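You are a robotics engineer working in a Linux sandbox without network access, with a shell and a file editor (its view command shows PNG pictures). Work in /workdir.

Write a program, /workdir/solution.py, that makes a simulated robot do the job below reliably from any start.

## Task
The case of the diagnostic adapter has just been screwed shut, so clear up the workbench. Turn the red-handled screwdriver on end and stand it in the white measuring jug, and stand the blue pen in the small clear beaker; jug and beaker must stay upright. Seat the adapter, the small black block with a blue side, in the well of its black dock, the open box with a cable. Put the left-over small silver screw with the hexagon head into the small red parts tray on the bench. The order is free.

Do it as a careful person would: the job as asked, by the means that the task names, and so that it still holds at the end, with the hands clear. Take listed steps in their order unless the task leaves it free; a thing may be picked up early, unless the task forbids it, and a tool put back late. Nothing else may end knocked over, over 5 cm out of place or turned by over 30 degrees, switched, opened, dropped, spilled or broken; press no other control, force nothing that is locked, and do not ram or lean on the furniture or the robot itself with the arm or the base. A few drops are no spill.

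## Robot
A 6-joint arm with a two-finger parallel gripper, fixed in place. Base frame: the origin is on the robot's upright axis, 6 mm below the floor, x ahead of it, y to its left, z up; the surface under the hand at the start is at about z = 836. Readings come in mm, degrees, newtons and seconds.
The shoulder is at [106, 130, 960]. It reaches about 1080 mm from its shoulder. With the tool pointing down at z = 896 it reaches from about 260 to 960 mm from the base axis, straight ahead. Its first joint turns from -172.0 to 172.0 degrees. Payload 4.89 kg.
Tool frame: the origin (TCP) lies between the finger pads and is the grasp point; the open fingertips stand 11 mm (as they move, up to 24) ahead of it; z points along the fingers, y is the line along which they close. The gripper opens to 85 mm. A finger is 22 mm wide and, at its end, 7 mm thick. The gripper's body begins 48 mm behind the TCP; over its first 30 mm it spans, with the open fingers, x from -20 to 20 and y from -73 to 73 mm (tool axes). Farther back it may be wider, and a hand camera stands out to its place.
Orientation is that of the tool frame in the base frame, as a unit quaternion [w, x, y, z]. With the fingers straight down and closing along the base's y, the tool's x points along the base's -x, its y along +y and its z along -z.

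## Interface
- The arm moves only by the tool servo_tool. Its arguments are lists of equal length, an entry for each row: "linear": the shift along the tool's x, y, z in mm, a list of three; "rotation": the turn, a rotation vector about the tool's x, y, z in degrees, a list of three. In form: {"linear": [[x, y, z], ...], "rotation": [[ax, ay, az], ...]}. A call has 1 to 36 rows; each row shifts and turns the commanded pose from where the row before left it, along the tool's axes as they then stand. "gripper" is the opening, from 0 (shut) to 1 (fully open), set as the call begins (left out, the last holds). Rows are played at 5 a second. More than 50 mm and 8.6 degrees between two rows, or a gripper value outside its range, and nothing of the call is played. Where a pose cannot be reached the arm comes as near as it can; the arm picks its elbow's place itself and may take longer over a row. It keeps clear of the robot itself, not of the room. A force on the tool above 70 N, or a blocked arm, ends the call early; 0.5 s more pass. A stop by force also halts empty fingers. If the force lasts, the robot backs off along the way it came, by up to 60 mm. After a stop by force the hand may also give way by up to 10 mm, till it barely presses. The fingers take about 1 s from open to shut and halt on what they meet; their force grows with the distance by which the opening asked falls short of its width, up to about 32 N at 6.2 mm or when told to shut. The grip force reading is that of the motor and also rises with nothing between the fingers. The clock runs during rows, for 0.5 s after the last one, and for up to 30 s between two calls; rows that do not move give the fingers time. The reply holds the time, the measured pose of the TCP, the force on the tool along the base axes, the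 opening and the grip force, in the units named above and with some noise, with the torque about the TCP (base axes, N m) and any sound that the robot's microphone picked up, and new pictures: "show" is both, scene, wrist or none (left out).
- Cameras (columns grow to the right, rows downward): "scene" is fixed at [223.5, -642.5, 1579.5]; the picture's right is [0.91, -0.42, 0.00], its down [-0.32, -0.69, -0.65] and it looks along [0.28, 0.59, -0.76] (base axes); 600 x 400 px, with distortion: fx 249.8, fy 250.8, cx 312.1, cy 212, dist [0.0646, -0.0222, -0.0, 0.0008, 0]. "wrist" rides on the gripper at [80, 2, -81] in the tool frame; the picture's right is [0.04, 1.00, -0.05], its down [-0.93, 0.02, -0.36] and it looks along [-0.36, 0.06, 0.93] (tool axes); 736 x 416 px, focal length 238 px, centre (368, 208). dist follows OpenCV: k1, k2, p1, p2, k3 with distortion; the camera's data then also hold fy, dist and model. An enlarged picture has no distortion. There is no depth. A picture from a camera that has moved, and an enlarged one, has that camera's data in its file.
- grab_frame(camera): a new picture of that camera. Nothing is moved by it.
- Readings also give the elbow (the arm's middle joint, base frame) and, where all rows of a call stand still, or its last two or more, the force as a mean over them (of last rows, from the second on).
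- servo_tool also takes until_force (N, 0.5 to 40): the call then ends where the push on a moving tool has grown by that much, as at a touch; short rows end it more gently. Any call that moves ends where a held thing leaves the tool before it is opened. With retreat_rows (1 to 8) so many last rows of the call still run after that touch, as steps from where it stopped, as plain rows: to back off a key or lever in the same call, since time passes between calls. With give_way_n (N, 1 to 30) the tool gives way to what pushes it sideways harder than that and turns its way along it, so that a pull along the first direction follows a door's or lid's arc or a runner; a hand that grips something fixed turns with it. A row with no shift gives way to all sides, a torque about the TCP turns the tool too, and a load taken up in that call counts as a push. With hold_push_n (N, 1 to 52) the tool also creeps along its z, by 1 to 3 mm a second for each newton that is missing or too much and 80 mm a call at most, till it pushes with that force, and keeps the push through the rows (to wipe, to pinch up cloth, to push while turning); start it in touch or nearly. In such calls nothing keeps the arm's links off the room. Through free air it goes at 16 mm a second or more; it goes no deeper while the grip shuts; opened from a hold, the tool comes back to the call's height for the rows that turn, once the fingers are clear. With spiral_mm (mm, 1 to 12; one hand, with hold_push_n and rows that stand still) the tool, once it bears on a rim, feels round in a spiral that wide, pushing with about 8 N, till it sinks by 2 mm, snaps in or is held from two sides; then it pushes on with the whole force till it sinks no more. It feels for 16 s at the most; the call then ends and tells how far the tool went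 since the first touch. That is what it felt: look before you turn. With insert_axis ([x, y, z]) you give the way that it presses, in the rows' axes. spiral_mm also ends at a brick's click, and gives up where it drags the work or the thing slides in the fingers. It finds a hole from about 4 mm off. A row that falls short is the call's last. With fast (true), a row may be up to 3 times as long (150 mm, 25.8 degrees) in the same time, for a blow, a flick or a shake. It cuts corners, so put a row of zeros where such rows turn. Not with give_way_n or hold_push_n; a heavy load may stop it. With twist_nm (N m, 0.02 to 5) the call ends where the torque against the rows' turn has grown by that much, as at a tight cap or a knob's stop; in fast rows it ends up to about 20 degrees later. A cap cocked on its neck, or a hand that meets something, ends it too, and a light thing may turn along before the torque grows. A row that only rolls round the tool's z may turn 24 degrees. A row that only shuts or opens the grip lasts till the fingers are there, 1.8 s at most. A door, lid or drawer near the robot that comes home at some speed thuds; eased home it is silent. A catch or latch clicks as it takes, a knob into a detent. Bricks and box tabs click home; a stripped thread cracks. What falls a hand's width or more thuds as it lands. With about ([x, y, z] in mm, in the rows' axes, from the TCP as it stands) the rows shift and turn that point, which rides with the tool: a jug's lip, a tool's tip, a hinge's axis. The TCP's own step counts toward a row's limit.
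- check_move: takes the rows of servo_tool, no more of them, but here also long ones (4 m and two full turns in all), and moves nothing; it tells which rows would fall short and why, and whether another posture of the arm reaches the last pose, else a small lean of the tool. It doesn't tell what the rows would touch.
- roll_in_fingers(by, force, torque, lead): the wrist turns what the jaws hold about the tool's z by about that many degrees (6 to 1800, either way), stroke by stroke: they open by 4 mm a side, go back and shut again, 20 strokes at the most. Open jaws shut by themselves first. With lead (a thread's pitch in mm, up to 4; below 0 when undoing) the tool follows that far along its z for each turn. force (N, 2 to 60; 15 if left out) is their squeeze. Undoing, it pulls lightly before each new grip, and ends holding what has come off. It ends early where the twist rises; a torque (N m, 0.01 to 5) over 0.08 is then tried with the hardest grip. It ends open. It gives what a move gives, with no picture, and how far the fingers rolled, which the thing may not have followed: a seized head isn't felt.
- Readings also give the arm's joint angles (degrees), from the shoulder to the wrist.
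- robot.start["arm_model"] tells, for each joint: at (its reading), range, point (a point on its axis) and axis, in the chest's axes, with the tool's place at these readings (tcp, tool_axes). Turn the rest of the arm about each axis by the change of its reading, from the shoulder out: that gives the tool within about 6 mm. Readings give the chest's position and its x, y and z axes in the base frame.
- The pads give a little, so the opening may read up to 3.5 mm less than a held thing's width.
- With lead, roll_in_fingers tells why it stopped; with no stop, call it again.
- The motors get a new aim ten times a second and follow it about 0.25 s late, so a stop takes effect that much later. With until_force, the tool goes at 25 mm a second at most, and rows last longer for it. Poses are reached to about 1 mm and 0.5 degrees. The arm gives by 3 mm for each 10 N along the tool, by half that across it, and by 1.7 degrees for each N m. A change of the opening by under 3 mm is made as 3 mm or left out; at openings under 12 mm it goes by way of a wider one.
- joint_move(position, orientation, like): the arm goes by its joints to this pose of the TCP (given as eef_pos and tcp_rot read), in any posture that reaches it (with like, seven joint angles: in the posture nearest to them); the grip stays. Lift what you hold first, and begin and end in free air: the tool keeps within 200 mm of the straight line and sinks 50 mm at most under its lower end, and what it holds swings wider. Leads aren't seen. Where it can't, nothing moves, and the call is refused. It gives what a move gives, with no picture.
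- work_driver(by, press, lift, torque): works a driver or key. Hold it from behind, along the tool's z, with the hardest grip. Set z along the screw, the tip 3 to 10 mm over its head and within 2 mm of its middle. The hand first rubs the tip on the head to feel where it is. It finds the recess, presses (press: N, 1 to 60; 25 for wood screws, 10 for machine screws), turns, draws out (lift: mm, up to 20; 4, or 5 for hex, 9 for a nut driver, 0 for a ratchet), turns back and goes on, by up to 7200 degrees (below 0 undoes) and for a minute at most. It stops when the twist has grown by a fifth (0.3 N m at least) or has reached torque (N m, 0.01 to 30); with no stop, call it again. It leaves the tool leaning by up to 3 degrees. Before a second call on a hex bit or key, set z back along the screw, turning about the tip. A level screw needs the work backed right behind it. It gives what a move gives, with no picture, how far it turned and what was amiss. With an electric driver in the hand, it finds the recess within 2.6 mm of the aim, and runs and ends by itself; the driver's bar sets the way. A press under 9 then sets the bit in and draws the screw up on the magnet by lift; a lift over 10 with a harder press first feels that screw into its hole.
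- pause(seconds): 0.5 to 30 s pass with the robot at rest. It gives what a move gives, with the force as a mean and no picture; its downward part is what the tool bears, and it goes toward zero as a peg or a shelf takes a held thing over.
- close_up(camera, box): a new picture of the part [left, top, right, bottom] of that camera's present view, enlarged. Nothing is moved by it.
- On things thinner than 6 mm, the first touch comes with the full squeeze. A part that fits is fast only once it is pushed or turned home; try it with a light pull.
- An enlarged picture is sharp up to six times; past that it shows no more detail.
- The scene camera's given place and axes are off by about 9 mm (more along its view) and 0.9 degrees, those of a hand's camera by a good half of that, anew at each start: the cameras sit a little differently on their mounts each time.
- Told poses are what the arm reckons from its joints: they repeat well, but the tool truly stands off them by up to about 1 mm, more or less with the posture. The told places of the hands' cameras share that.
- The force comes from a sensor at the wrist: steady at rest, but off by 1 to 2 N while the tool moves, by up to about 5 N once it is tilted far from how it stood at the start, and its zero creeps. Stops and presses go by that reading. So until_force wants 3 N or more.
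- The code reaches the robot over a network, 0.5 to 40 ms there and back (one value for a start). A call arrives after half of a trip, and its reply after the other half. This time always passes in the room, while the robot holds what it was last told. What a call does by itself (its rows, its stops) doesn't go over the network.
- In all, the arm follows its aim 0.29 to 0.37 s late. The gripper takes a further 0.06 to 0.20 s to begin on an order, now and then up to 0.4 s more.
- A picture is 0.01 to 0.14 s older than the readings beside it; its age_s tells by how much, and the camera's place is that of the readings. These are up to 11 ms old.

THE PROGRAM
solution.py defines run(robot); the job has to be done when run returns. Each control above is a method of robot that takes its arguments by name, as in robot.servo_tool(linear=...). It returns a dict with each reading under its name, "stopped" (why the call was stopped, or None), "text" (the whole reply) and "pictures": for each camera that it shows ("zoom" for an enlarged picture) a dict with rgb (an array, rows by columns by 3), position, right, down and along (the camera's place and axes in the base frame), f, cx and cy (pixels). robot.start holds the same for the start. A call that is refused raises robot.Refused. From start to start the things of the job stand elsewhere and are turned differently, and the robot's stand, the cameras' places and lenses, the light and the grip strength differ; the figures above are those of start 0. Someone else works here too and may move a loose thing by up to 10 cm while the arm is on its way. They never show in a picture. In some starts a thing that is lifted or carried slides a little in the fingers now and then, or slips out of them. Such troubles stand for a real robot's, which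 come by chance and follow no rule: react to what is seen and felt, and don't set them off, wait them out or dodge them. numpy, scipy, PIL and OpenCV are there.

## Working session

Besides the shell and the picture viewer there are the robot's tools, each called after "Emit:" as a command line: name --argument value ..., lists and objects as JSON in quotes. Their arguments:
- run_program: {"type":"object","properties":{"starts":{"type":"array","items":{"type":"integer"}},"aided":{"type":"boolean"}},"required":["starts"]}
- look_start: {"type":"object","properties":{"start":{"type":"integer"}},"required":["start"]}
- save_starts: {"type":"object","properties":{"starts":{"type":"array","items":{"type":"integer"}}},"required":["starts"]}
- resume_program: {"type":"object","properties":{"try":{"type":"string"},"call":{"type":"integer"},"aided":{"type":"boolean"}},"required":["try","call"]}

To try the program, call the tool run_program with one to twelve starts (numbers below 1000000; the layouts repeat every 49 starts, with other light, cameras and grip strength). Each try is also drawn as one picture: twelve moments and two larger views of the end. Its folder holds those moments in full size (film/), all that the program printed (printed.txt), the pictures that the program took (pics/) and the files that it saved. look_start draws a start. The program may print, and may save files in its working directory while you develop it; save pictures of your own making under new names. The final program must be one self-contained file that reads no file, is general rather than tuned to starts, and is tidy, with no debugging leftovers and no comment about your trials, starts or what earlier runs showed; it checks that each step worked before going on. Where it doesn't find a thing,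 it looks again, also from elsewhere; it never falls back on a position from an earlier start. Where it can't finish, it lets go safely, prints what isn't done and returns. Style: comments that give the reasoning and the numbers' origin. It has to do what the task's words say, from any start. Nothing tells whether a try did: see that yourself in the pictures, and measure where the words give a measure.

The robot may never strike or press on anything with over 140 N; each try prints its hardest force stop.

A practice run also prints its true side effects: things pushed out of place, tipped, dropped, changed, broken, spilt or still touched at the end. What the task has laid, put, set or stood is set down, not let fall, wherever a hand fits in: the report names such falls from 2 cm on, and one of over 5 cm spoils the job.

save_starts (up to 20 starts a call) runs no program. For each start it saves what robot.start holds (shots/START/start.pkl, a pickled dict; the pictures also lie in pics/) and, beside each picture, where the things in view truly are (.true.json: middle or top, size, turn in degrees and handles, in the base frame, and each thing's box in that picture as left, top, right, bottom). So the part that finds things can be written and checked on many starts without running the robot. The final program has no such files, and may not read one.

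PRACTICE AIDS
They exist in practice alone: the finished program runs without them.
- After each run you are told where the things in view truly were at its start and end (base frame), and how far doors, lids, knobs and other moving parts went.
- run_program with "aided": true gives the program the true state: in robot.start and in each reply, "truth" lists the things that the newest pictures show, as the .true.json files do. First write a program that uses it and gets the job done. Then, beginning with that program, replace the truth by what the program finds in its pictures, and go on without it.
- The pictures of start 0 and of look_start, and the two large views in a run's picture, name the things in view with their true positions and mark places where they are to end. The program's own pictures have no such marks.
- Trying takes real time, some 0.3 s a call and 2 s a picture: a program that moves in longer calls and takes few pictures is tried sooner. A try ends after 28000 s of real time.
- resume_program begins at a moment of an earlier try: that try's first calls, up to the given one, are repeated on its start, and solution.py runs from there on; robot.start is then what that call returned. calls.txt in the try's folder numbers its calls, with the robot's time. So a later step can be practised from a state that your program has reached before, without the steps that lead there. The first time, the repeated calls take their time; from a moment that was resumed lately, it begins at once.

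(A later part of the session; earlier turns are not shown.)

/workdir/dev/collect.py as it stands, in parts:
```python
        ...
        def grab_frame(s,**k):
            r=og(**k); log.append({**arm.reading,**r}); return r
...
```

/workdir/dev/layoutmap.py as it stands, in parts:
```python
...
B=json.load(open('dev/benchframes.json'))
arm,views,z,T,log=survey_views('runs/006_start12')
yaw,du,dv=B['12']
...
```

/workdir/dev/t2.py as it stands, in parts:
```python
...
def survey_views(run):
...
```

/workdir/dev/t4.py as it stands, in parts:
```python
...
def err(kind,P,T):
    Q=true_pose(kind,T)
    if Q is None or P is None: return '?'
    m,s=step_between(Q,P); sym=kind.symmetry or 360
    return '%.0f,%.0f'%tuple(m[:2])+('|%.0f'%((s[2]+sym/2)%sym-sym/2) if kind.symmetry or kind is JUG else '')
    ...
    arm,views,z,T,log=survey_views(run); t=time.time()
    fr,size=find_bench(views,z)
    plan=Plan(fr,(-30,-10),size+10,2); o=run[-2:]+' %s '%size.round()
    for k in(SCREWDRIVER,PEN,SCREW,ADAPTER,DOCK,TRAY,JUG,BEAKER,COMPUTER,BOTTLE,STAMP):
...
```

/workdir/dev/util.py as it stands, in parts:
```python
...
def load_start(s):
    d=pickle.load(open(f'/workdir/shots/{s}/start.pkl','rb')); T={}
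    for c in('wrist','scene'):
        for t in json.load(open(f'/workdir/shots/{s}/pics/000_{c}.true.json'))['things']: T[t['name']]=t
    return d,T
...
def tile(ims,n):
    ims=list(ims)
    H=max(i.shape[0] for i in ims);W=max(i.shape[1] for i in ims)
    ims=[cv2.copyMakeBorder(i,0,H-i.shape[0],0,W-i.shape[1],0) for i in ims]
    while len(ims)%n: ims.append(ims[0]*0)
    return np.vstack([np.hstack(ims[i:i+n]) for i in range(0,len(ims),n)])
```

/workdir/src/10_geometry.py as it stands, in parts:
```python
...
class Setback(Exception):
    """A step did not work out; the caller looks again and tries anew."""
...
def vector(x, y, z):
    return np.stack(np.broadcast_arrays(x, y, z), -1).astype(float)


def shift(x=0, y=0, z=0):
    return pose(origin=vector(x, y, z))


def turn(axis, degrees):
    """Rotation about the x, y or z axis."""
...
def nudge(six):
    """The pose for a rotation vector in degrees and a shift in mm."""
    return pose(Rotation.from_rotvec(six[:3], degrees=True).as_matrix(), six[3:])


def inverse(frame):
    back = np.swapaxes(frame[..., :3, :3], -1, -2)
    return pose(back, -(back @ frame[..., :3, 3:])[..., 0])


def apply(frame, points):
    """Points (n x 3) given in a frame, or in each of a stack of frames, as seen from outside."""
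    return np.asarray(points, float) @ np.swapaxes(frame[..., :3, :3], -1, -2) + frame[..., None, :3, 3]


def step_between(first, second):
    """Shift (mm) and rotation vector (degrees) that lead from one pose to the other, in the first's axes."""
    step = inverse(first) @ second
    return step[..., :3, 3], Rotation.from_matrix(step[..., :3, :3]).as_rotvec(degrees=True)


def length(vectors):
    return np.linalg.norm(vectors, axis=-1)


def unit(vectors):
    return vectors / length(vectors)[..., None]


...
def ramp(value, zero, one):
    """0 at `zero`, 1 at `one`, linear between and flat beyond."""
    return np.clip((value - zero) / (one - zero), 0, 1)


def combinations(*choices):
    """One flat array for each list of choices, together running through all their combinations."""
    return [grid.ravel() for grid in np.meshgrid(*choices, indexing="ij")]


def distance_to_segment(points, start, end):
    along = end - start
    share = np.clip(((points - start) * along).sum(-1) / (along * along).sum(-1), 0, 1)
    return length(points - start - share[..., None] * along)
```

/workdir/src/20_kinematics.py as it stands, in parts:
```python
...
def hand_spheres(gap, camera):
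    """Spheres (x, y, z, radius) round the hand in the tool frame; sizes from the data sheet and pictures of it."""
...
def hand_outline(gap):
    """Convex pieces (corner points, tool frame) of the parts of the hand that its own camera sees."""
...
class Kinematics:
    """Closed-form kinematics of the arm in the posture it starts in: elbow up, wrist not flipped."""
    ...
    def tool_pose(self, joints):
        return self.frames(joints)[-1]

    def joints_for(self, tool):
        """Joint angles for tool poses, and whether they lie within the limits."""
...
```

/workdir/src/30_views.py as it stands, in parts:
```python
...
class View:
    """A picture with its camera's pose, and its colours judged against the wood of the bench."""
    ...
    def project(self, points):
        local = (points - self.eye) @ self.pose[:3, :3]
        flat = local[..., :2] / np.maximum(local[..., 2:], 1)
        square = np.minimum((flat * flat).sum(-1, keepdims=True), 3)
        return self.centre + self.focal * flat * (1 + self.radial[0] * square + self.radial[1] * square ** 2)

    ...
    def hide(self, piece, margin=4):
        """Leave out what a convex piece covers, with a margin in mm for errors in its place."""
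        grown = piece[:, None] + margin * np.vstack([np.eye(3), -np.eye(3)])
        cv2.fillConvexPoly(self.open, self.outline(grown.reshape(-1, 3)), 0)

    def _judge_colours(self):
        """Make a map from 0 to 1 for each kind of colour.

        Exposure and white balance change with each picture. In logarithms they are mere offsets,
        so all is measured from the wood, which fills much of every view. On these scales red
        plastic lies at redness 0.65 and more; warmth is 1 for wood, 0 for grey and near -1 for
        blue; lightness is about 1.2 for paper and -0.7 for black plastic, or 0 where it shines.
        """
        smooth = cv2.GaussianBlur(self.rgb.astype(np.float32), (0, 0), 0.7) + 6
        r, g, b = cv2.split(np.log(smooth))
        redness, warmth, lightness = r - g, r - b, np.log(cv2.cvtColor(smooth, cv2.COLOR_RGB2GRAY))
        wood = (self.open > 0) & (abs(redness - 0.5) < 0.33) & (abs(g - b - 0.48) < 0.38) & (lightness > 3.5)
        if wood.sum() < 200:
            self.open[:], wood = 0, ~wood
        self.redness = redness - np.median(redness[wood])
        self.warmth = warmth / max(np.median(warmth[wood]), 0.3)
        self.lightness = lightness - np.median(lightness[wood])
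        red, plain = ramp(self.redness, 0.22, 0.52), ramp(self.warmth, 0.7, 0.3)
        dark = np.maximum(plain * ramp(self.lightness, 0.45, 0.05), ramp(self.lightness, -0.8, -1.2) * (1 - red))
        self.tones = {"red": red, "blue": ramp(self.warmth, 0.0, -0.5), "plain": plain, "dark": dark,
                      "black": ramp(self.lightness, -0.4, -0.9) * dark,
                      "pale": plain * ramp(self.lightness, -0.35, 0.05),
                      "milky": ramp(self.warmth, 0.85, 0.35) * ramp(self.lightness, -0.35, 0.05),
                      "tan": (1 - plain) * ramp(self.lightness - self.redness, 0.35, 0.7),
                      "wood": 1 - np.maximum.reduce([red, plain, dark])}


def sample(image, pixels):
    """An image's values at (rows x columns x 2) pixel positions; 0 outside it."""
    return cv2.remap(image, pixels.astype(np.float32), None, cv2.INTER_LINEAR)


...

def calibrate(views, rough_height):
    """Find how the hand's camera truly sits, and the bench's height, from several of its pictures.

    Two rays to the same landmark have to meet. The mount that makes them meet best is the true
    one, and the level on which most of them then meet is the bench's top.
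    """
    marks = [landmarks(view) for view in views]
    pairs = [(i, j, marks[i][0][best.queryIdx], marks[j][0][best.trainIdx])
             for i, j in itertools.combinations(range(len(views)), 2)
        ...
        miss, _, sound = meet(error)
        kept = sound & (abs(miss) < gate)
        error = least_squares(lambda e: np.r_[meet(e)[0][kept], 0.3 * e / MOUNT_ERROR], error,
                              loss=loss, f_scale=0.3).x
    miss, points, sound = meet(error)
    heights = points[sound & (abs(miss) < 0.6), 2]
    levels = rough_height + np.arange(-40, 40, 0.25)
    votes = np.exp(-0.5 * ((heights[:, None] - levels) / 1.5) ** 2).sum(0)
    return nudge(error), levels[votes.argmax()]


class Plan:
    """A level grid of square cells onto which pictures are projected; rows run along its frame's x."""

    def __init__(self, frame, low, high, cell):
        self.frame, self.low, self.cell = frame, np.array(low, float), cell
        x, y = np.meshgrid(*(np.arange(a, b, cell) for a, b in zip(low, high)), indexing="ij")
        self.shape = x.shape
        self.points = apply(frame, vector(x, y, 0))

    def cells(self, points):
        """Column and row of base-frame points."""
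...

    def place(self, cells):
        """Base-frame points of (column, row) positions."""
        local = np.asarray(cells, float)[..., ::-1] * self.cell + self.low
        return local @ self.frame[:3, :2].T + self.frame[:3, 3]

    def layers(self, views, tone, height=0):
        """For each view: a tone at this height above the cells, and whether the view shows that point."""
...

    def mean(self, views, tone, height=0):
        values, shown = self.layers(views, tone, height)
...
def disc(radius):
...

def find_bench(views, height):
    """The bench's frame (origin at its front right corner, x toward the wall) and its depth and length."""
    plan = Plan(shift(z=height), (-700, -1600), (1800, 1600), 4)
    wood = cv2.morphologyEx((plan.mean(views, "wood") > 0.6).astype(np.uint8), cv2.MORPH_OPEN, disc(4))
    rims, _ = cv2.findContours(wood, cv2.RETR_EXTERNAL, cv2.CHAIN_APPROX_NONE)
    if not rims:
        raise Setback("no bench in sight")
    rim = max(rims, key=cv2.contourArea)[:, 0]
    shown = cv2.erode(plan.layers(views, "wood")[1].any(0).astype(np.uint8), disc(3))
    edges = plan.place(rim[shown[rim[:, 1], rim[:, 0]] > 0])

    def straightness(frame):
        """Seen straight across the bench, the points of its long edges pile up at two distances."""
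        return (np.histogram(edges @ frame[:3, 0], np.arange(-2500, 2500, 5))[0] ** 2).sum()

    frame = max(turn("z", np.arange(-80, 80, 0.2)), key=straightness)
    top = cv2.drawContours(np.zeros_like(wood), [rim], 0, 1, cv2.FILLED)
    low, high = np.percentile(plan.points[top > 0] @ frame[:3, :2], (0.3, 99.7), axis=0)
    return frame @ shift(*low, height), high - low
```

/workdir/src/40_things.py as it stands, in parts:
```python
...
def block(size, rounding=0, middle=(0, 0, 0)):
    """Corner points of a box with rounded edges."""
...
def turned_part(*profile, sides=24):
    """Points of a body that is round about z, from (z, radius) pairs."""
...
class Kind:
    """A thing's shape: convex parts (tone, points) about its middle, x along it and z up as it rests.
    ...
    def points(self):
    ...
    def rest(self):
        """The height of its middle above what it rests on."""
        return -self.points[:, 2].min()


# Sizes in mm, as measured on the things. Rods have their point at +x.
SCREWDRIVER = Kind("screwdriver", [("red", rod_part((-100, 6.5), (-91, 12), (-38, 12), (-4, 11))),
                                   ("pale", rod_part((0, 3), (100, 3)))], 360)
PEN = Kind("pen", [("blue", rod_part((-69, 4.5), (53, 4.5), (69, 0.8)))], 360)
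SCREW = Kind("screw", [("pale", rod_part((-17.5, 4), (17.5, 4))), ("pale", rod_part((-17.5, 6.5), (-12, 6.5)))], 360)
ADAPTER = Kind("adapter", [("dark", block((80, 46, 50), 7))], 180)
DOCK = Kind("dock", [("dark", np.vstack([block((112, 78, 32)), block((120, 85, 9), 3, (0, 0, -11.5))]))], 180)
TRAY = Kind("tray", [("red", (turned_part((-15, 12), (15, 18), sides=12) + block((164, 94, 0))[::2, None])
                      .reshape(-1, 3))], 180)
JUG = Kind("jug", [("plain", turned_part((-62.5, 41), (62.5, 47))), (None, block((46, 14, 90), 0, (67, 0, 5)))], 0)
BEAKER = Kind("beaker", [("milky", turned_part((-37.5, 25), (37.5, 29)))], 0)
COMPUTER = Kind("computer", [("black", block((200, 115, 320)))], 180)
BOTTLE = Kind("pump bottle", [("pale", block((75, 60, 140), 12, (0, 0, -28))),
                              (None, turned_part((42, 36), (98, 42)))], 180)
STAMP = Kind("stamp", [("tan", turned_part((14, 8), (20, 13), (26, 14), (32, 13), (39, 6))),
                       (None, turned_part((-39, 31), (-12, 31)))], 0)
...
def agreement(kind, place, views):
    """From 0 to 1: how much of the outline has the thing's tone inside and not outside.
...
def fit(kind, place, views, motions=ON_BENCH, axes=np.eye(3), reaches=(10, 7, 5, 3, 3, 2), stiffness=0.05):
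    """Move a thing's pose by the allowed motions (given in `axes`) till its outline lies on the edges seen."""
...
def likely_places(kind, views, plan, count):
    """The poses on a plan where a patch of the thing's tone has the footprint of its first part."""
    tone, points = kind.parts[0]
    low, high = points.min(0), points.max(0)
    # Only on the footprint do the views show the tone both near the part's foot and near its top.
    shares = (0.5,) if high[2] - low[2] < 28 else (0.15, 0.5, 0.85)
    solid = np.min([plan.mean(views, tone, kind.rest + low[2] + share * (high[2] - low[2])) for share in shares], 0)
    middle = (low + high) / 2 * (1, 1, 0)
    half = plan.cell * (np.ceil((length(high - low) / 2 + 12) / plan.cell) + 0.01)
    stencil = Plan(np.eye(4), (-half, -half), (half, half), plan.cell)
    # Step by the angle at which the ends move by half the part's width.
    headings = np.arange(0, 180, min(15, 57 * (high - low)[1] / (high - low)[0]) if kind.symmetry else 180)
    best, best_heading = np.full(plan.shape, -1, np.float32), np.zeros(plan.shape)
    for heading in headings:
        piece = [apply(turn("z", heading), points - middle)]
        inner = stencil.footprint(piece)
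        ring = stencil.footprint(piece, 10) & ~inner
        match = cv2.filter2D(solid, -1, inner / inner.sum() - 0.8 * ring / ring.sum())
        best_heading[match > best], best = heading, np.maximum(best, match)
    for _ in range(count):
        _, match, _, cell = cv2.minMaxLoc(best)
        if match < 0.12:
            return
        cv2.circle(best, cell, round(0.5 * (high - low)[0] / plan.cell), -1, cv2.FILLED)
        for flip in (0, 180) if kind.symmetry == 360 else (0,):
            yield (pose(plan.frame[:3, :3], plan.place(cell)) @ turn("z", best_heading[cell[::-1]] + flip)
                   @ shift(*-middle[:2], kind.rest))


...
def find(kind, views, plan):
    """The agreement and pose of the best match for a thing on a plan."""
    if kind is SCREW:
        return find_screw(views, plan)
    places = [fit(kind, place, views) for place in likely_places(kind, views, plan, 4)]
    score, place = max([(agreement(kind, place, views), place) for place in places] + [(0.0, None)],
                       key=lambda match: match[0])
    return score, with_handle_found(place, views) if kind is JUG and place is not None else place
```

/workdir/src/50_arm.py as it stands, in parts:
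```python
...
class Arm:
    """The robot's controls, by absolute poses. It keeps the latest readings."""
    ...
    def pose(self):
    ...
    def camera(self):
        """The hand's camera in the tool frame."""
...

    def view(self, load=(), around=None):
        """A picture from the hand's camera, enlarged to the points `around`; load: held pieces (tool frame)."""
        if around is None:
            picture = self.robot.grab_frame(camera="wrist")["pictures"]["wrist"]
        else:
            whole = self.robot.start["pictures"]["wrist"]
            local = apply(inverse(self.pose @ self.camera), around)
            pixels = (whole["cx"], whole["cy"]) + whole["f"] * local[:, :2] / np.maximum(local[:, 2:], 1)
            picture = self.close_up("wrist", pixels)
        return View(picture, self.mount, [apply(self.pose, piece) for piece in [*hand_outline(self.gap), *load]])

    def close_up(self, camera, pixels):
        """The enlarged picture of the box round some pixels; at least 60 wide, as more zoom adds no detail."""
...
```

View /tmp/b.png

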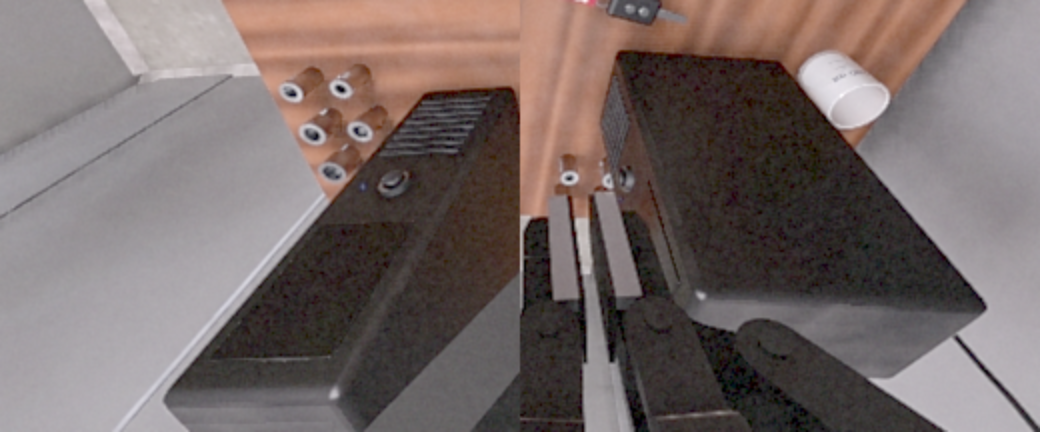

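```bash
cd /workdir; python - <<'E'
s=open('src/40_things.py').read()
s=s.replace('block((200, 115, 320))','block((200, 115, 320), 10)')
s=s.replace('''    places = [fit(kind, place, views) for place in likely_places(kind, views, plan, 4)]
''','''    # The taller a thing is, the more of its footprint it hides, and the farther off the first guess is.
    reaches = [reach for reach in (40, 30, 20, 14) if reach <= kind.rest / 4] + [10, 7, 5, 3, 3, 2]
    places = [fit(kind, place, views, reaches=reaches) for place in likely_places(kind, views, plan, 4)]
''')
open('src/40_things.py','w').write(s)
s=open('src/30_views.py').read()
s=s[:s.index('def find_bench')]+'''BENCH = np.array([730.0, 1600.0])


def find_bench(views, height):
    """The bench's frame: its origin at the top's front right corner, x toward the wall.

    The top is the rectangle of its size that takes in the most wood and the least of anything else.
    """
    cell = 6
    plan = Plan(shift(z=height), (-900, -1500), (2100, 1500), cell)
    wood, shown = plan.layers(views, "wood")
    votes = (((wood - 0.5) * shown).sum(0) / (shown.sum(0) + 0.5)).astype(np.float32)

    def best_at(heading):
        turned = Plan(turn("z", heading) @ shift(z=height), (0, -1500), (1400, 1500), cell)
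        sums = cv2.blur(sample(votes, plan.cells(turned.points)), tuple((BENCH[::-1] / cell).round().astype(int)))
        # Where an end is out of sight, a whole stretch of places does equally well; take its middle.
        return sums.max(), heading, turned.place(np.argwhere(sums > sums.max() - 1e-4).mean(0)[::-1])

    rough = max(map(best_at, np.arange(-75, 76, 5)), key=lambda match: match[0])[1]
    score, heading, middle = max(map(best_at, rough + np.arange(-4, 4.1, 0.25)), key=lambda match: match[0])
    if score < 0.04:
        raise Setback("no bench in sight")
    return shift(*middle) @ turn("z", heading) @ shift(*-BENCH / 2)


'''
s=s.replace('''"wood": 1 - np.maximum.reduce([red, plain, dark])}''','''"wood": ramp(abs(self.redness), 0.32, 0.2) * (1 - np.maximum(plain, dark))}''')
open('src/30_views.py','w').write(s)
s=open('dev/t4.py').read()
s=s.replace("fr,size=find_bench(views,z)","fr=find_bench(views,z); size=BENCH").replace("' %s '%size.round()","' '")
open('dev/t4.py','w').write(s)
E
cat > dev/t1.py <<'E'
import sys; sys.path.insert(0,'dev')
from t4 import *
B=json.load(open('dev/benchframes.json'))
F=lambda s:turn('z',B[str(s)][0])@shift(B[str(s)][1],B[str(s)][2],0)
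def e(s,fr):
    m,w=step_between(F(s),fr@shift(365,800)); return '%d:%.0f,%.0f|%.1f'%(s,m[0]-730,m[1]-18,w[2])
t=time.time()
for s in range(40):
    d,T=load_start(s)
    class R: start=d
    arm=Arm(R); v=View(d['pictures']['wrist'],hidden=[apply(arm.pose,p) for p in hand_outline(arm.gap)])
    print(e(s,find_bench([v],830)),end='  ')
print(time.time()-t)
for run in sorted(glob.glob('runs/00[67]*')):
    arm,views,z,T,log=survey_views(run); s=int(run.split('start')[1]); fr=find_bench(views,z)
    plan=Plan(fr,(-30,-10),BENCH+10,4); sc,P=find(COMPUTER,views,plan)
    print(e(s,fr),'%.2f'%sc,err(COMPUTER,P,T),(inverse(fr)@P)[:2,3])
E
python dev/t1.py
```

```text
0:62,600|-37.3  1:265,631|-56.5  2:440,319|118.7  3:396,436|123.0  4:440,440|124.0  5:-31,-1264|27.5  6:440,454|124.8  7:18,17|1.5  8:8,-6|0.7  9:38,580|-38.0  10:477,251|115.0  11:-451,32|-37.5  12:366,442|124.5  13:-2,261|1.2  14:32,586|-36.0  15:728,158|109.5  16:-300,225|-49.8  17:3,288|0.7  18:11,282|0.0  19:1,268|1.0  20:49,556|-39.0  21:8,15|1.0  22:-323,296|-45.8  23:-309,249|-45.5  24:4,-0|-0.5  25:5,-9|0.3  26:566,433|119.0  27:3,-12|-0.3  28:10,9|1.0  29:19,-15|-0.5  30:385,484|124.8  31:613,730|-54.3  32:6,-219|-0.7  33:167,734|-40.0  34:-11,-24|1.0  35:2,-19|0.7  36:202,1054|-39.3  37:16,311|-1.0  38:626,363|116.5  39:684,348|114.0  11.783947467803955Traceback (most recent call last):
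  File "/workdir/dev/t1.py", line 17, in <module>
    print(e(s,fr),'%.2f'%sc,err(COMPUTER,P,T),(inverse(fr)@P)[:2,3])
                                               ~~~~~~~~~~~^~
ValueError: matmul: Input operand 1 does not have enough dimensions (has 0, gufunc core with signature (n?,k),(k,m?)->(n?,m?) requires 1)
```

```bash
cd /workdir; cat > dev/t5.py <<'E'
import sys; sys.path.insert(0,'dev')
from t4 import *
ims=[]
for s in (0,1,2,9):
    d,T=load_start(s)
    class R: start=d
    arm=Arm(R); v=View(d['pictures']['wrist'],hidden=[apply(arm.pose,p) for p in hand_outline(arm.gap)])
    ims+=[v.rgb[:,:,::-1],np.dstack([(255*v.tones['wood']*v.open).astype(np.uint8)]*3)]
cv2.imwrite('/tmp/b.png',cv2.resize(tile(ims,4),None,fx=.4,fy=.4,interpolation=cv2.INTER_AREA))
E
python dev/t5.py
```

```text
(no output)
```

View /tmp/b.png

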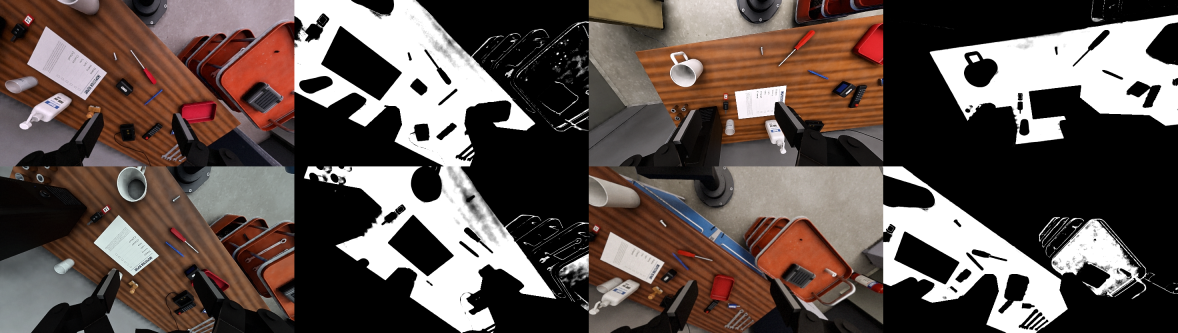

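```bash
cd /workdir; python - <<'E'
s=open('src/30_views.py').read()
s=s.replace('''    votes = (((wood - 0.5) * shown).sum(0) / (shown.sum(0) + 0.5)).astype(np.float32)
''','''    # Things cover much of the top, so what is not wood counts little against it.
    votes = (((wood - 0.15) * shown).sum(0) / (shown.sum(0) + 0.5)).astype(np.float32)
    window = tuple((BENCH[::-1] / cell).round().astype(int))
''')
s=s.replace('''tuple((BENCH[::-1] / cell).round().astype(int)))
        # Where''','''window, borderType=cv2.BORDER_CONSTANT)
        # Where''')
open('src/30_views.py','w').write(s)
E
python dev/t1.py
```

```text
0:6,14|1.5  1:2,-2|0.7  2:-7,100|2.5  3:-3,-11|1.8  4:3,-15|1.0  5:7,-26|1.3  6:15,118|1.8  7:18,17|1.5  8:8,-9|0.5  9:4,-0|0.7  10:7,-110|1.0  11:-164,278|29.2  12:9,-2|1.0  13:4,-11|1.2  14:12,3|0.8  15:6,-228|-0.3  16:11,101|1.0  17:6,213|1.2  18:9,180|0.2  19:6,7|1.0  20:8,30|0.5  21:5,15|1.0  22:14,-15|0.0  23:1,-4|0.8  24:7,-0|-1.0  25:10,-3|0.8  26:5,43|1.0  27:6,-15|0.5  28:10,12|1.0  29:21,-19|-0.8  30:4,4|0.8  31:18,-19|1.0  32:3,231|0.3  33:10,-27|0.2  34:-9,-21|1.7  35:2,-12|0.5  36:14,-14|2.5  37:11,216|0.0  38:14,-15|-0.5  39:15,-9|-0.3  11.891525506973267
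12:-0,4|1.5 0.70 -2,7|-3 [459.27 254.87]
13:10,-9|1.2 0.62 -222,1394|1 [ 238.63 1649.96]
15:13,-6|0.2 0.72 0,-1|1 [457.36 250.45]
2:11,-13|2.3 0.48 51,1442|-89 [ 511.39 1689.86]
20:14,-6|0.5 0.74 0,1|-0 [453.96 251.18]
23:13,-7|1.5 0.74 -0,1|-1 [453.26 249.1 ]
29:19,-9|-0.5 0.80 1,1|1 [455.01 254.16]
3:14,20|1.8 0.73 2,2|1 [459.84 249.89]
32:15,-3|0.5 0.71 -0,1|-1 [457.02 253.06]
7:12,-7|1.5 0.82 0,1|-1 [454.15 251.96]
1:2,-11|1.0 0.78 -1,0|1 [453.03 253.17]
14:5,-6|1.0 0.73 -1,1|-0 [457.68 253.01]
20:11,-6|0.0 0.77 -1,2|-1 [460.43 253.41]
23:13,-10|1.3 0.78 -1,0|-1 [454.82 251.89]
29:19,-9|-0.5 0.49 -42,43|-89 [412.05 296.26]
7:12,-7|1.5 0.75 -1,3|-2 [452.97 253.57]
```

```bash
cd /workdir; cat > dev/t5.py <<'E'
import sys; sys.path.insert(0,'dev')
from t4 import *
import inspect
src=open('src/30_views.py').read(); src=src[src.index('def calibrate'):src.index('class Plan')].replace('return nudge(error), levels[votes.argmax()]','return points[sound & (abs(miss) < 0.3)]'); exec(src)
im=np.full((700,1300,3),255,np.uint8)
for run in sorted(glob.glob('runs/007*'))+['runs/006_start12','runs/006_start13']:
    arm,views,z,T,log=survey_views(run); fr=find_bench(views,z); P=apply(inverse(fr),calibrate(views,830))
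    for x,y,h in P:
        if h>-300 and not(0<x<730 and 0<y<1600):
            col=(200,200,200) if h<-100 else (0,200,0) if h<0 else (255,0,0) if h<100 else (0,0,255)
            cv2.circle(im,(int(y/2+250),int(x/2+300)),2,col,-1)
    r=apply(inverse(fr),[arm.kinematics.root])[0]; cv2.circle(im,(int(r[1]/2+250),int(r[0]/2+300)),8,(0,0,0),1)
cv2.rectangle(im,(250,300),(1050,665),(0,0,0)); cv2.imwrite('/tmp/b.png',cv2.resize(im,None,fx=.7,fy=.7,interpolation=cv2.INTER_AREA))
E
python dev/t5.py
```

```text
(no output)
```

View /tmp/b.png

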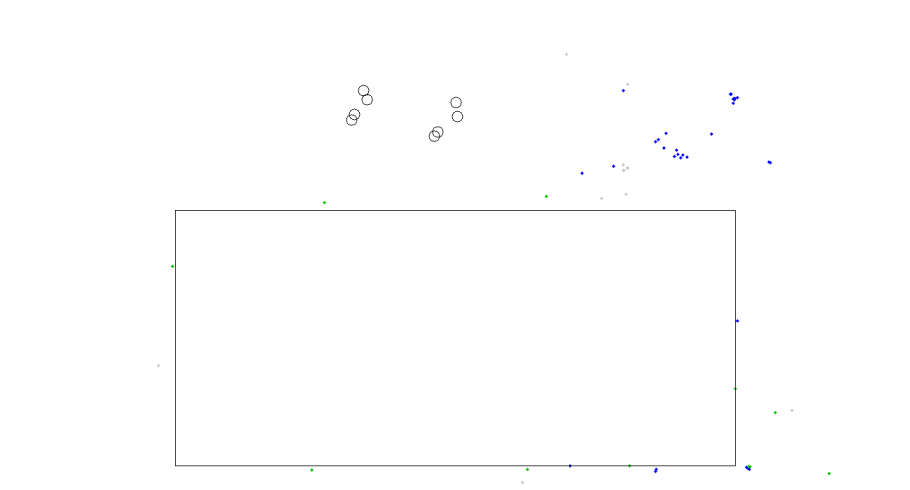

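```bash
cd /workdir; python - <<'E'
s=open('src/40_things.py').read()
s=s.replace('''        for flip in (0, 180) if kind.symmetry == 360 else (0,):
''','''        for flip in {0: (0,), 180: (0, 90), 360: (0, 180)}[kind.symmetry]:
''')
s=s.replace('''    score, place = max([(agreement(kind, place, views), place) for place in places] + [(0.0, None)],
                       key=lambda match: match[0])
''','''    matches = [(agreement(kind, place, views), place) for place in places if plan.holds(place[:3, 3])]
    score, place = max(matches, key=lambda match: match[0], default=(0.0, None))
''')
s=s.replace('''STAMP = Kind(''','''REMOTE = Kind("remote control", [("dark", block((160, 44, 17), 5))], 180)
STAMP = Kind(''')
s=s.replace('''        return -self.points[:, 2].min()
''','''        return -self.points[:, 2].min()

    @property
    def size(self):
        return np.ptp(self.points, axis=0)
''')
open('src/40_things.py','w').write(s)
s=open('src/30_views.py').read()
s=s.replace('''    def place(self, cells):''','''    def holds(self, point):
        cell = self.cells(point)[::-1]
        return bool(((cell >= 0) & (cell < self.shape)).all())

    def place(self, cells):''')
open('src/30_views.py','w').write(s)
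E
cat > src/60_room.py <<'E'
# --------------------------------------------------------------------------- keeping clear

class Solid:
    """The box round some points (given in a frame), with its upright edges rounded."""

    def __init__(self, frame, points, rounding=0):
        low, high = np.min(points, 0), np.max(points, 0)
        self.inward, self.half = inverse(frame @ shift(*(low + high) / 2)), (high - low) / 2
        self.rounding = min(rounding, *self.half[:2])

    def distance(self, points):
        """How far points lie outside; below 0 inside."""
        x, y, z = np.moveaxis(abs(apply(self.inward, points)) - self.half, -1, 0)
        for_corner = self._beyond(x + self.rounding, y + self.rounding) - self.rounding
        return self._beyond(for_corner, z)

    @staticmethod
    def _beyond(a, b):
        return np.sqrt(np.maximum(a, 0) ** 2 + np.maximum(b, 0) ** 2) + np.minimum(np.maximum(a, b), 0)


class Room:
    """The bench, what stands round it, and where the things on it were last seen."""

    # Corners in the bench's frame: the wall, the socket rail on it with its plugs, the cabinets
    # at either end, and the tool trolley in front.
    SURROUNDINGS = [[(725, -900, -900), (1500, 2500, 2000)], [(590, -900, 490), (1500, 2500, 780)],
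                    [(-900, 1600, -900), (1500, 2500, 2000)], [(-900, -900, -900), (1500, -30, 2000)],
                    [(-900, 1050, -900), (-30, 2500, 110)]]
    # Tall things first, as they hide others; the screw last, as glints on the others look like it.
    KINDS = [COMPUTER, BOTTLE, JUG, BEAKER, TRAY, REMOTE, DOCK, ADAPTER, STAMP, SCREWDRIVER, PEN, SCREW]

    def __init__(self, bench):
        self.bench, self.height = bench, bench[2, 3]
        self.places = {}
        self.standing = {}  # vessel: the rod that stands in it

    def take_stock(self, views):
        """Find all things in pictures of the whole bench."""
        plan = Plan(self.bench, (-30, 0), BENCH, 2)
        for kind in self.KINDS:
            score, place = find(kind, views, plan)
            self.places.pop(kind, None)
            if score > kind.least_score:
                self.places[kind] = place
                for view in views:
                    view.hide(apply(place, kind.pieces[0]), 1)

    def solids(self, ignore=()):
        solids = [Solid(self.bench, corners) for corners in self.SURROUNDINGS]
        for kind, place in self.places.items():
            if kind not in ignore:
                solids += [Solid(place, piece, 7 if kind.symmetry else np.inf) for piece in kind.pieces]
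            if kind in self.standing:
                # The rod may lean any way, and out over the rim by up to 35 mm.
                crown = turned_part((kind.rest, kind.size[1] / 2 + 35), (self.standing[kind].size[0] - kind.rest, 0))
                solids.append(Solid(place, crown, np.inf))
        return solids


@dataclass
class Load:
    """A thing in the hand, with its pose in the tool frame."""
    kind: Kind
    grip: np.ndarray

    @property
    def pieces(self):
        return [apply(self.grip, piece) for piece in self.kind.pieces]

    @property
    def spheres(self):
        radius = 1.15 * self.kind.rest + 2
        reach = self.kind.size[0] / 2 - 0.7 * radius
        middles = apply(self.grip, vector(np.linspace(-reach, reach, 9), 0, 0))
        return np.column_stack([middles, np.full(len(middles), radius)])


class Planner:
    """Picks poses and routes that the arm reaches and that keep it clear of the room and of itself."""

    # Room to spare on the way, and the least height there: the things that are not tracked are lower.
    SPARE, FLOOR = 20.0, 25.0

    def __init__(self, arm, room):
        self.arm, self.room, self.kinematics = arm, room, arm.kinematics

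    def clearance(self, joints, gap, load=None, ignore=(), floor=FLOOR):
        """For each posture, the least distance from arm, hand and load to anything else."""
        hand = np.vstack([hand_spheres(gap, self.arm.camera)] + ([load.spheres] if load else []))
        middles, radii = apply(self.kinematics.tool_pose(joints), hand[:, :3]), hand[:, 3]
        links = self.kinematics.links(joints)
        # The arm's own shape is known exactly, so these distances count threefold.
        least = 3 * np.min([(distance_to_segment(middles, start, end) - radii).min(1) - radius
                            for start, end, radius in [Kinematics.MAST, *links[:5]]], 0)
        for (start, end, radius), shares in zip(links[1:], (np.linspace(0.5, 1, 4), (0, 1), np.linspace(0, 1, 13),
                                                            *[np.linspace(0, 1, 5)] * 3)):
            middles = np.hstack([middles, start + (end - start) * np.array(shares)[:, None]])
            radii = np.r_[radii, np.full(len(shares), radius + 6)]
        above = (middles[..., 2] - radii).min(1) - self.room.height
        # With no floor the fingertips may come down to the bench, and then nothing else may.
        least = np.minimum(least, above - floor if floor else 10 * (above + 5))
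        for solid in self.room.solids(ignore):
            least = np.minimum(least, (solid.distance(middles) - radii).min(1))
        return least

    def merits(self, stages, gap, **options):
        """Rate ways to go through the same few stages (stages x ways x 4 x 4); -inf where it cannot be done."""
        joints, reached = self.kinematics.joints_for(stages)
        fits = reached.all(0) & (np.ptp(joints, axis=0).max(-1) < 60)
        merits = np.full(len(fits), -np.inf)
        if fits.any():
            joints, limits = joints[:, fits], self.kinematics.limits
            room = np.min([self.clearance(stage, gap, **options) for stage in joints], 0)
            slack = np.minimum(joints - limits[:, 0], limits[:, 1] - joints).min((0, 2))
            # The first millimetres of room and degrees of slack are worth the most.
            merits[fits] = np.where(room > -2, -40 * np.exp(-np.maximum(room, -2) / 8) - 15 * np.exp(-slack / 6), -np.inf)
        return merits

    def route(self, goal, gap, load=None):
        """Postures through which the joints can turn evenly from here to a tool pose."""
        kinematics = self.kinematics
        last, reached = kinematics.joints_for(goal)
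        if not reached:
            raise Setback("a pose is out of reach")
        ends = np.array([self.arm.joints, last])
        # Stops on offer: either end raised, drawn in or swung aside, as it is or with the tool upright.
        end, up, inward, aside = combinations((0, 1), (0, 60, 150, 260), (0, 110, 260), (-9, 0, 9))
        bearing = np.radians(ends[end, 0])
        stops, reached = kinematics.joints_for(shift(-inward * np.cos(bearing), -inward * np.sin(bearing), up)
                                               @ kinematics.tool_pose(ends)[end])
        stops[:, 0] += aside
        stops = stops[reached]
        upright = stops.copy()
        upright[:, 3], upright[:, 4] = stops[:, 1] + stops[:, 2], 90
        nodes = np.vstack([ends, stops, upright[upright[:, 3] < kinematics.limits[3, 1]]])
        spare = np.minimum(self.clearance(nodes, gap, load), self.SPARE)
        kept = np.r_[True, True, spare[2:] >= self.SPARE]
        nodes, spare = nodes[kept], spare[kept]
        # About how many mm the hand moves for a degree of each joint; each stop costs as much as 100 mm.
        spans = length((nodes[:, None] - nodes) * (11, 11, 8, 5, 5, 4))
        costs, proven = spans + 100, set()
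        for _ in range(400):
            totals, before = dijkstra(costs, indices=0, return_predecessors=True)
            if np.isinf(totals[1]):
                break
            chain = [1]
            while chain[0]:
                chain.insert(0, before[chain[0]])
            for a, b in set(zip(chain, chain[1:])) - proven:
                shares = np.linspace(0, 1, int(spans[a, b] / 15) + 2)
                # Out of a tight spot, the room has to grow by a tenth of the way gone.
                needed = np.minimum(spare[a] + 0.1 * spans[a, b] * shares, spare[b] + 0.1 * spans[a, b] * (1 - shares))
                room = self.clearance(nodes[a] + shares[:, None] * (nodes[b] - nodes[a]), gap, load)
                if (room < np.minimum(needed, self.SPARE) - 3).any():
                    costs[a, b] = costs[b, a] = np.inf
                    break
                proven.add((a, b))
            else:
                return list(nodes[chain[1:]])
        raise Setback("no clear way for the arm")

    def viewpoint(self, points, gap, load=None, unlike=()):
        """A tool pose from which the hand's camera sees points well, from another side than the eyes `unlike`."""
        middle = (points.min(0) + points.max(0)) / 2
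        outward = np.degrees(np.arctan2(*(middle - self.kinematics.root)[1::-1]))
        distance, slant, sideways, roll, low = combinations((230, 290, 360, 450), (-15, 0, 15, 30, 45), (-25, 0, 25),
                                                            np.arange(-150, 151, 30), (0, 14))
        # Sight lines to the middle; `low` turns them from along the fingers toward the fingertips.
        sights = shift(*middle) @ turn("z", outward) @ turn("x", sideways) @ turn("y", 180 - slant) @ shift(z=-distance)
        poses = sights @ turn("z", roll) @ turn("y", low) @ shift(*-self.arm.camera[:3, 3])
        eyes = sights[:, :3, 3]
        shown = self.arm.in_sight(apply(inverse(poses), points), gap, load)
        lines = points[None, ::4, None] + (eyes[:, None] - points[::4])[:, :, None] * np.linspace(0.1, 1, 10)[:, None]
        blocked = np.any([solid.distance(lines) < 0 for solid in self.room.solids()
                          if solid.half[2] > 35 and solid.distance(middle[None])[0] > 0], (0, 3))
        effort = length(self.kinematics.joints_for(poses)[0] - self.arm.joints)
        merits = (self.merits(poses[None], gap, load=load, floor=70) + 60 * (shown.mean(1) - blocked.mean(1))
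                  - 0.04 * distance - 0.25 * np.hypot(slant, sideways) - 0.04 * effort)
        for eye in unlike:
            merits += 30 * ramp(length(unit(eyes - middle) - unit(eye - middle)), 0, 0.6)
        if np.isinf(merits.max()):
            raise Setback("no place to look from")
        return poses[merits.argmax()]


E
python - <<'E'
s=open('/workdir/src/50_arm.py').read()
s=s.replace('''    def view(self, load=(), around=None):
        """A picture from the hand's camera, enlarged to the points `around`; load: held pieces (tool frame)."""
        if around is None:
            picture = self.robot.grab_frame(camera="wrist")["pictures"]["wrist"]
        else:
            whole = self.robot.start["pictures"]["wrist"]
            local = apply(inverse(self.pose @ self.camera), around)
            pixels = (whole["cx"], whole["cy"]) + whole["f"] * local[:, :2] / np.maximum(local[:, 2:], 1)
            picture = self.close_up("wrist", pixels)
        return View(picture, self.mount, [apply(self.pose, piece) for piece in [*hand_outline(self.gap), *load]])
''','''    def lens(self):
        """A view that stands for the hand's camera in the tool frame."""
        view = View(self.robot.start["pictures"]["wrist"])
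        view.pose = self.camera
        return view

    def in_sight(self, points, gap, load=None):
        """Whether the hand's camera sees points (tool frame) past the fingers and the load."""
        lens = self.lens()
        for piece in hand_outline(gap) + (load.pieces if load else []):
            lens.hide(piece)
        return sample(cv2.erode(lens.open, disc(10), borderValue=0), lens.project(points)) > 0.99

    def view(self, around=None):
        """A picture from the hand's camera, enlarged to the points `around`."""
        hand = [apply(self.pose, piece) for piece in hand_outline(self.gap)]
        whole = View(self.robot.grab_frame(camera="wrist")["pictures"]["wrist"], self.mount, hand)
        if around is None:
            return whole
        return View(self.close_up("wrist", whole.project(around)), self.mount, hand)
''')
open('/workdir/src/50_arm.py','w').write(s)
E
ls runs/003_start0/pics | head -50 | tr '\n' ' '
```

```text
000_scene.json 000_scene.png 000_wrist.json 000_wrist.png 001_wrist.json 001_wrist.png 002_zoom.json 002_zoom.png 003_wrist.json 003_wrist.png 004_zoom.json 004_zoom.png 005_wrist.json 005_wrist.png 007_zoom.json 007_zoom.png 008_wrist.json 008_wrist.png 009_zoom.json 009_zoom.png 010_wrist.json 010_wrist.png 011_zoom.json 011_zoom.png 012_wrist.json 012_wrist.png 014_zoom.json 014_zoom.png 015_wrist.json 015_wrist.png 016_zoom.json 016_zoom.png 018_wrist.json 018_wrist.png 019_zoom.json 019_zoom.png 021_scene.json 021_scene.png 
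```

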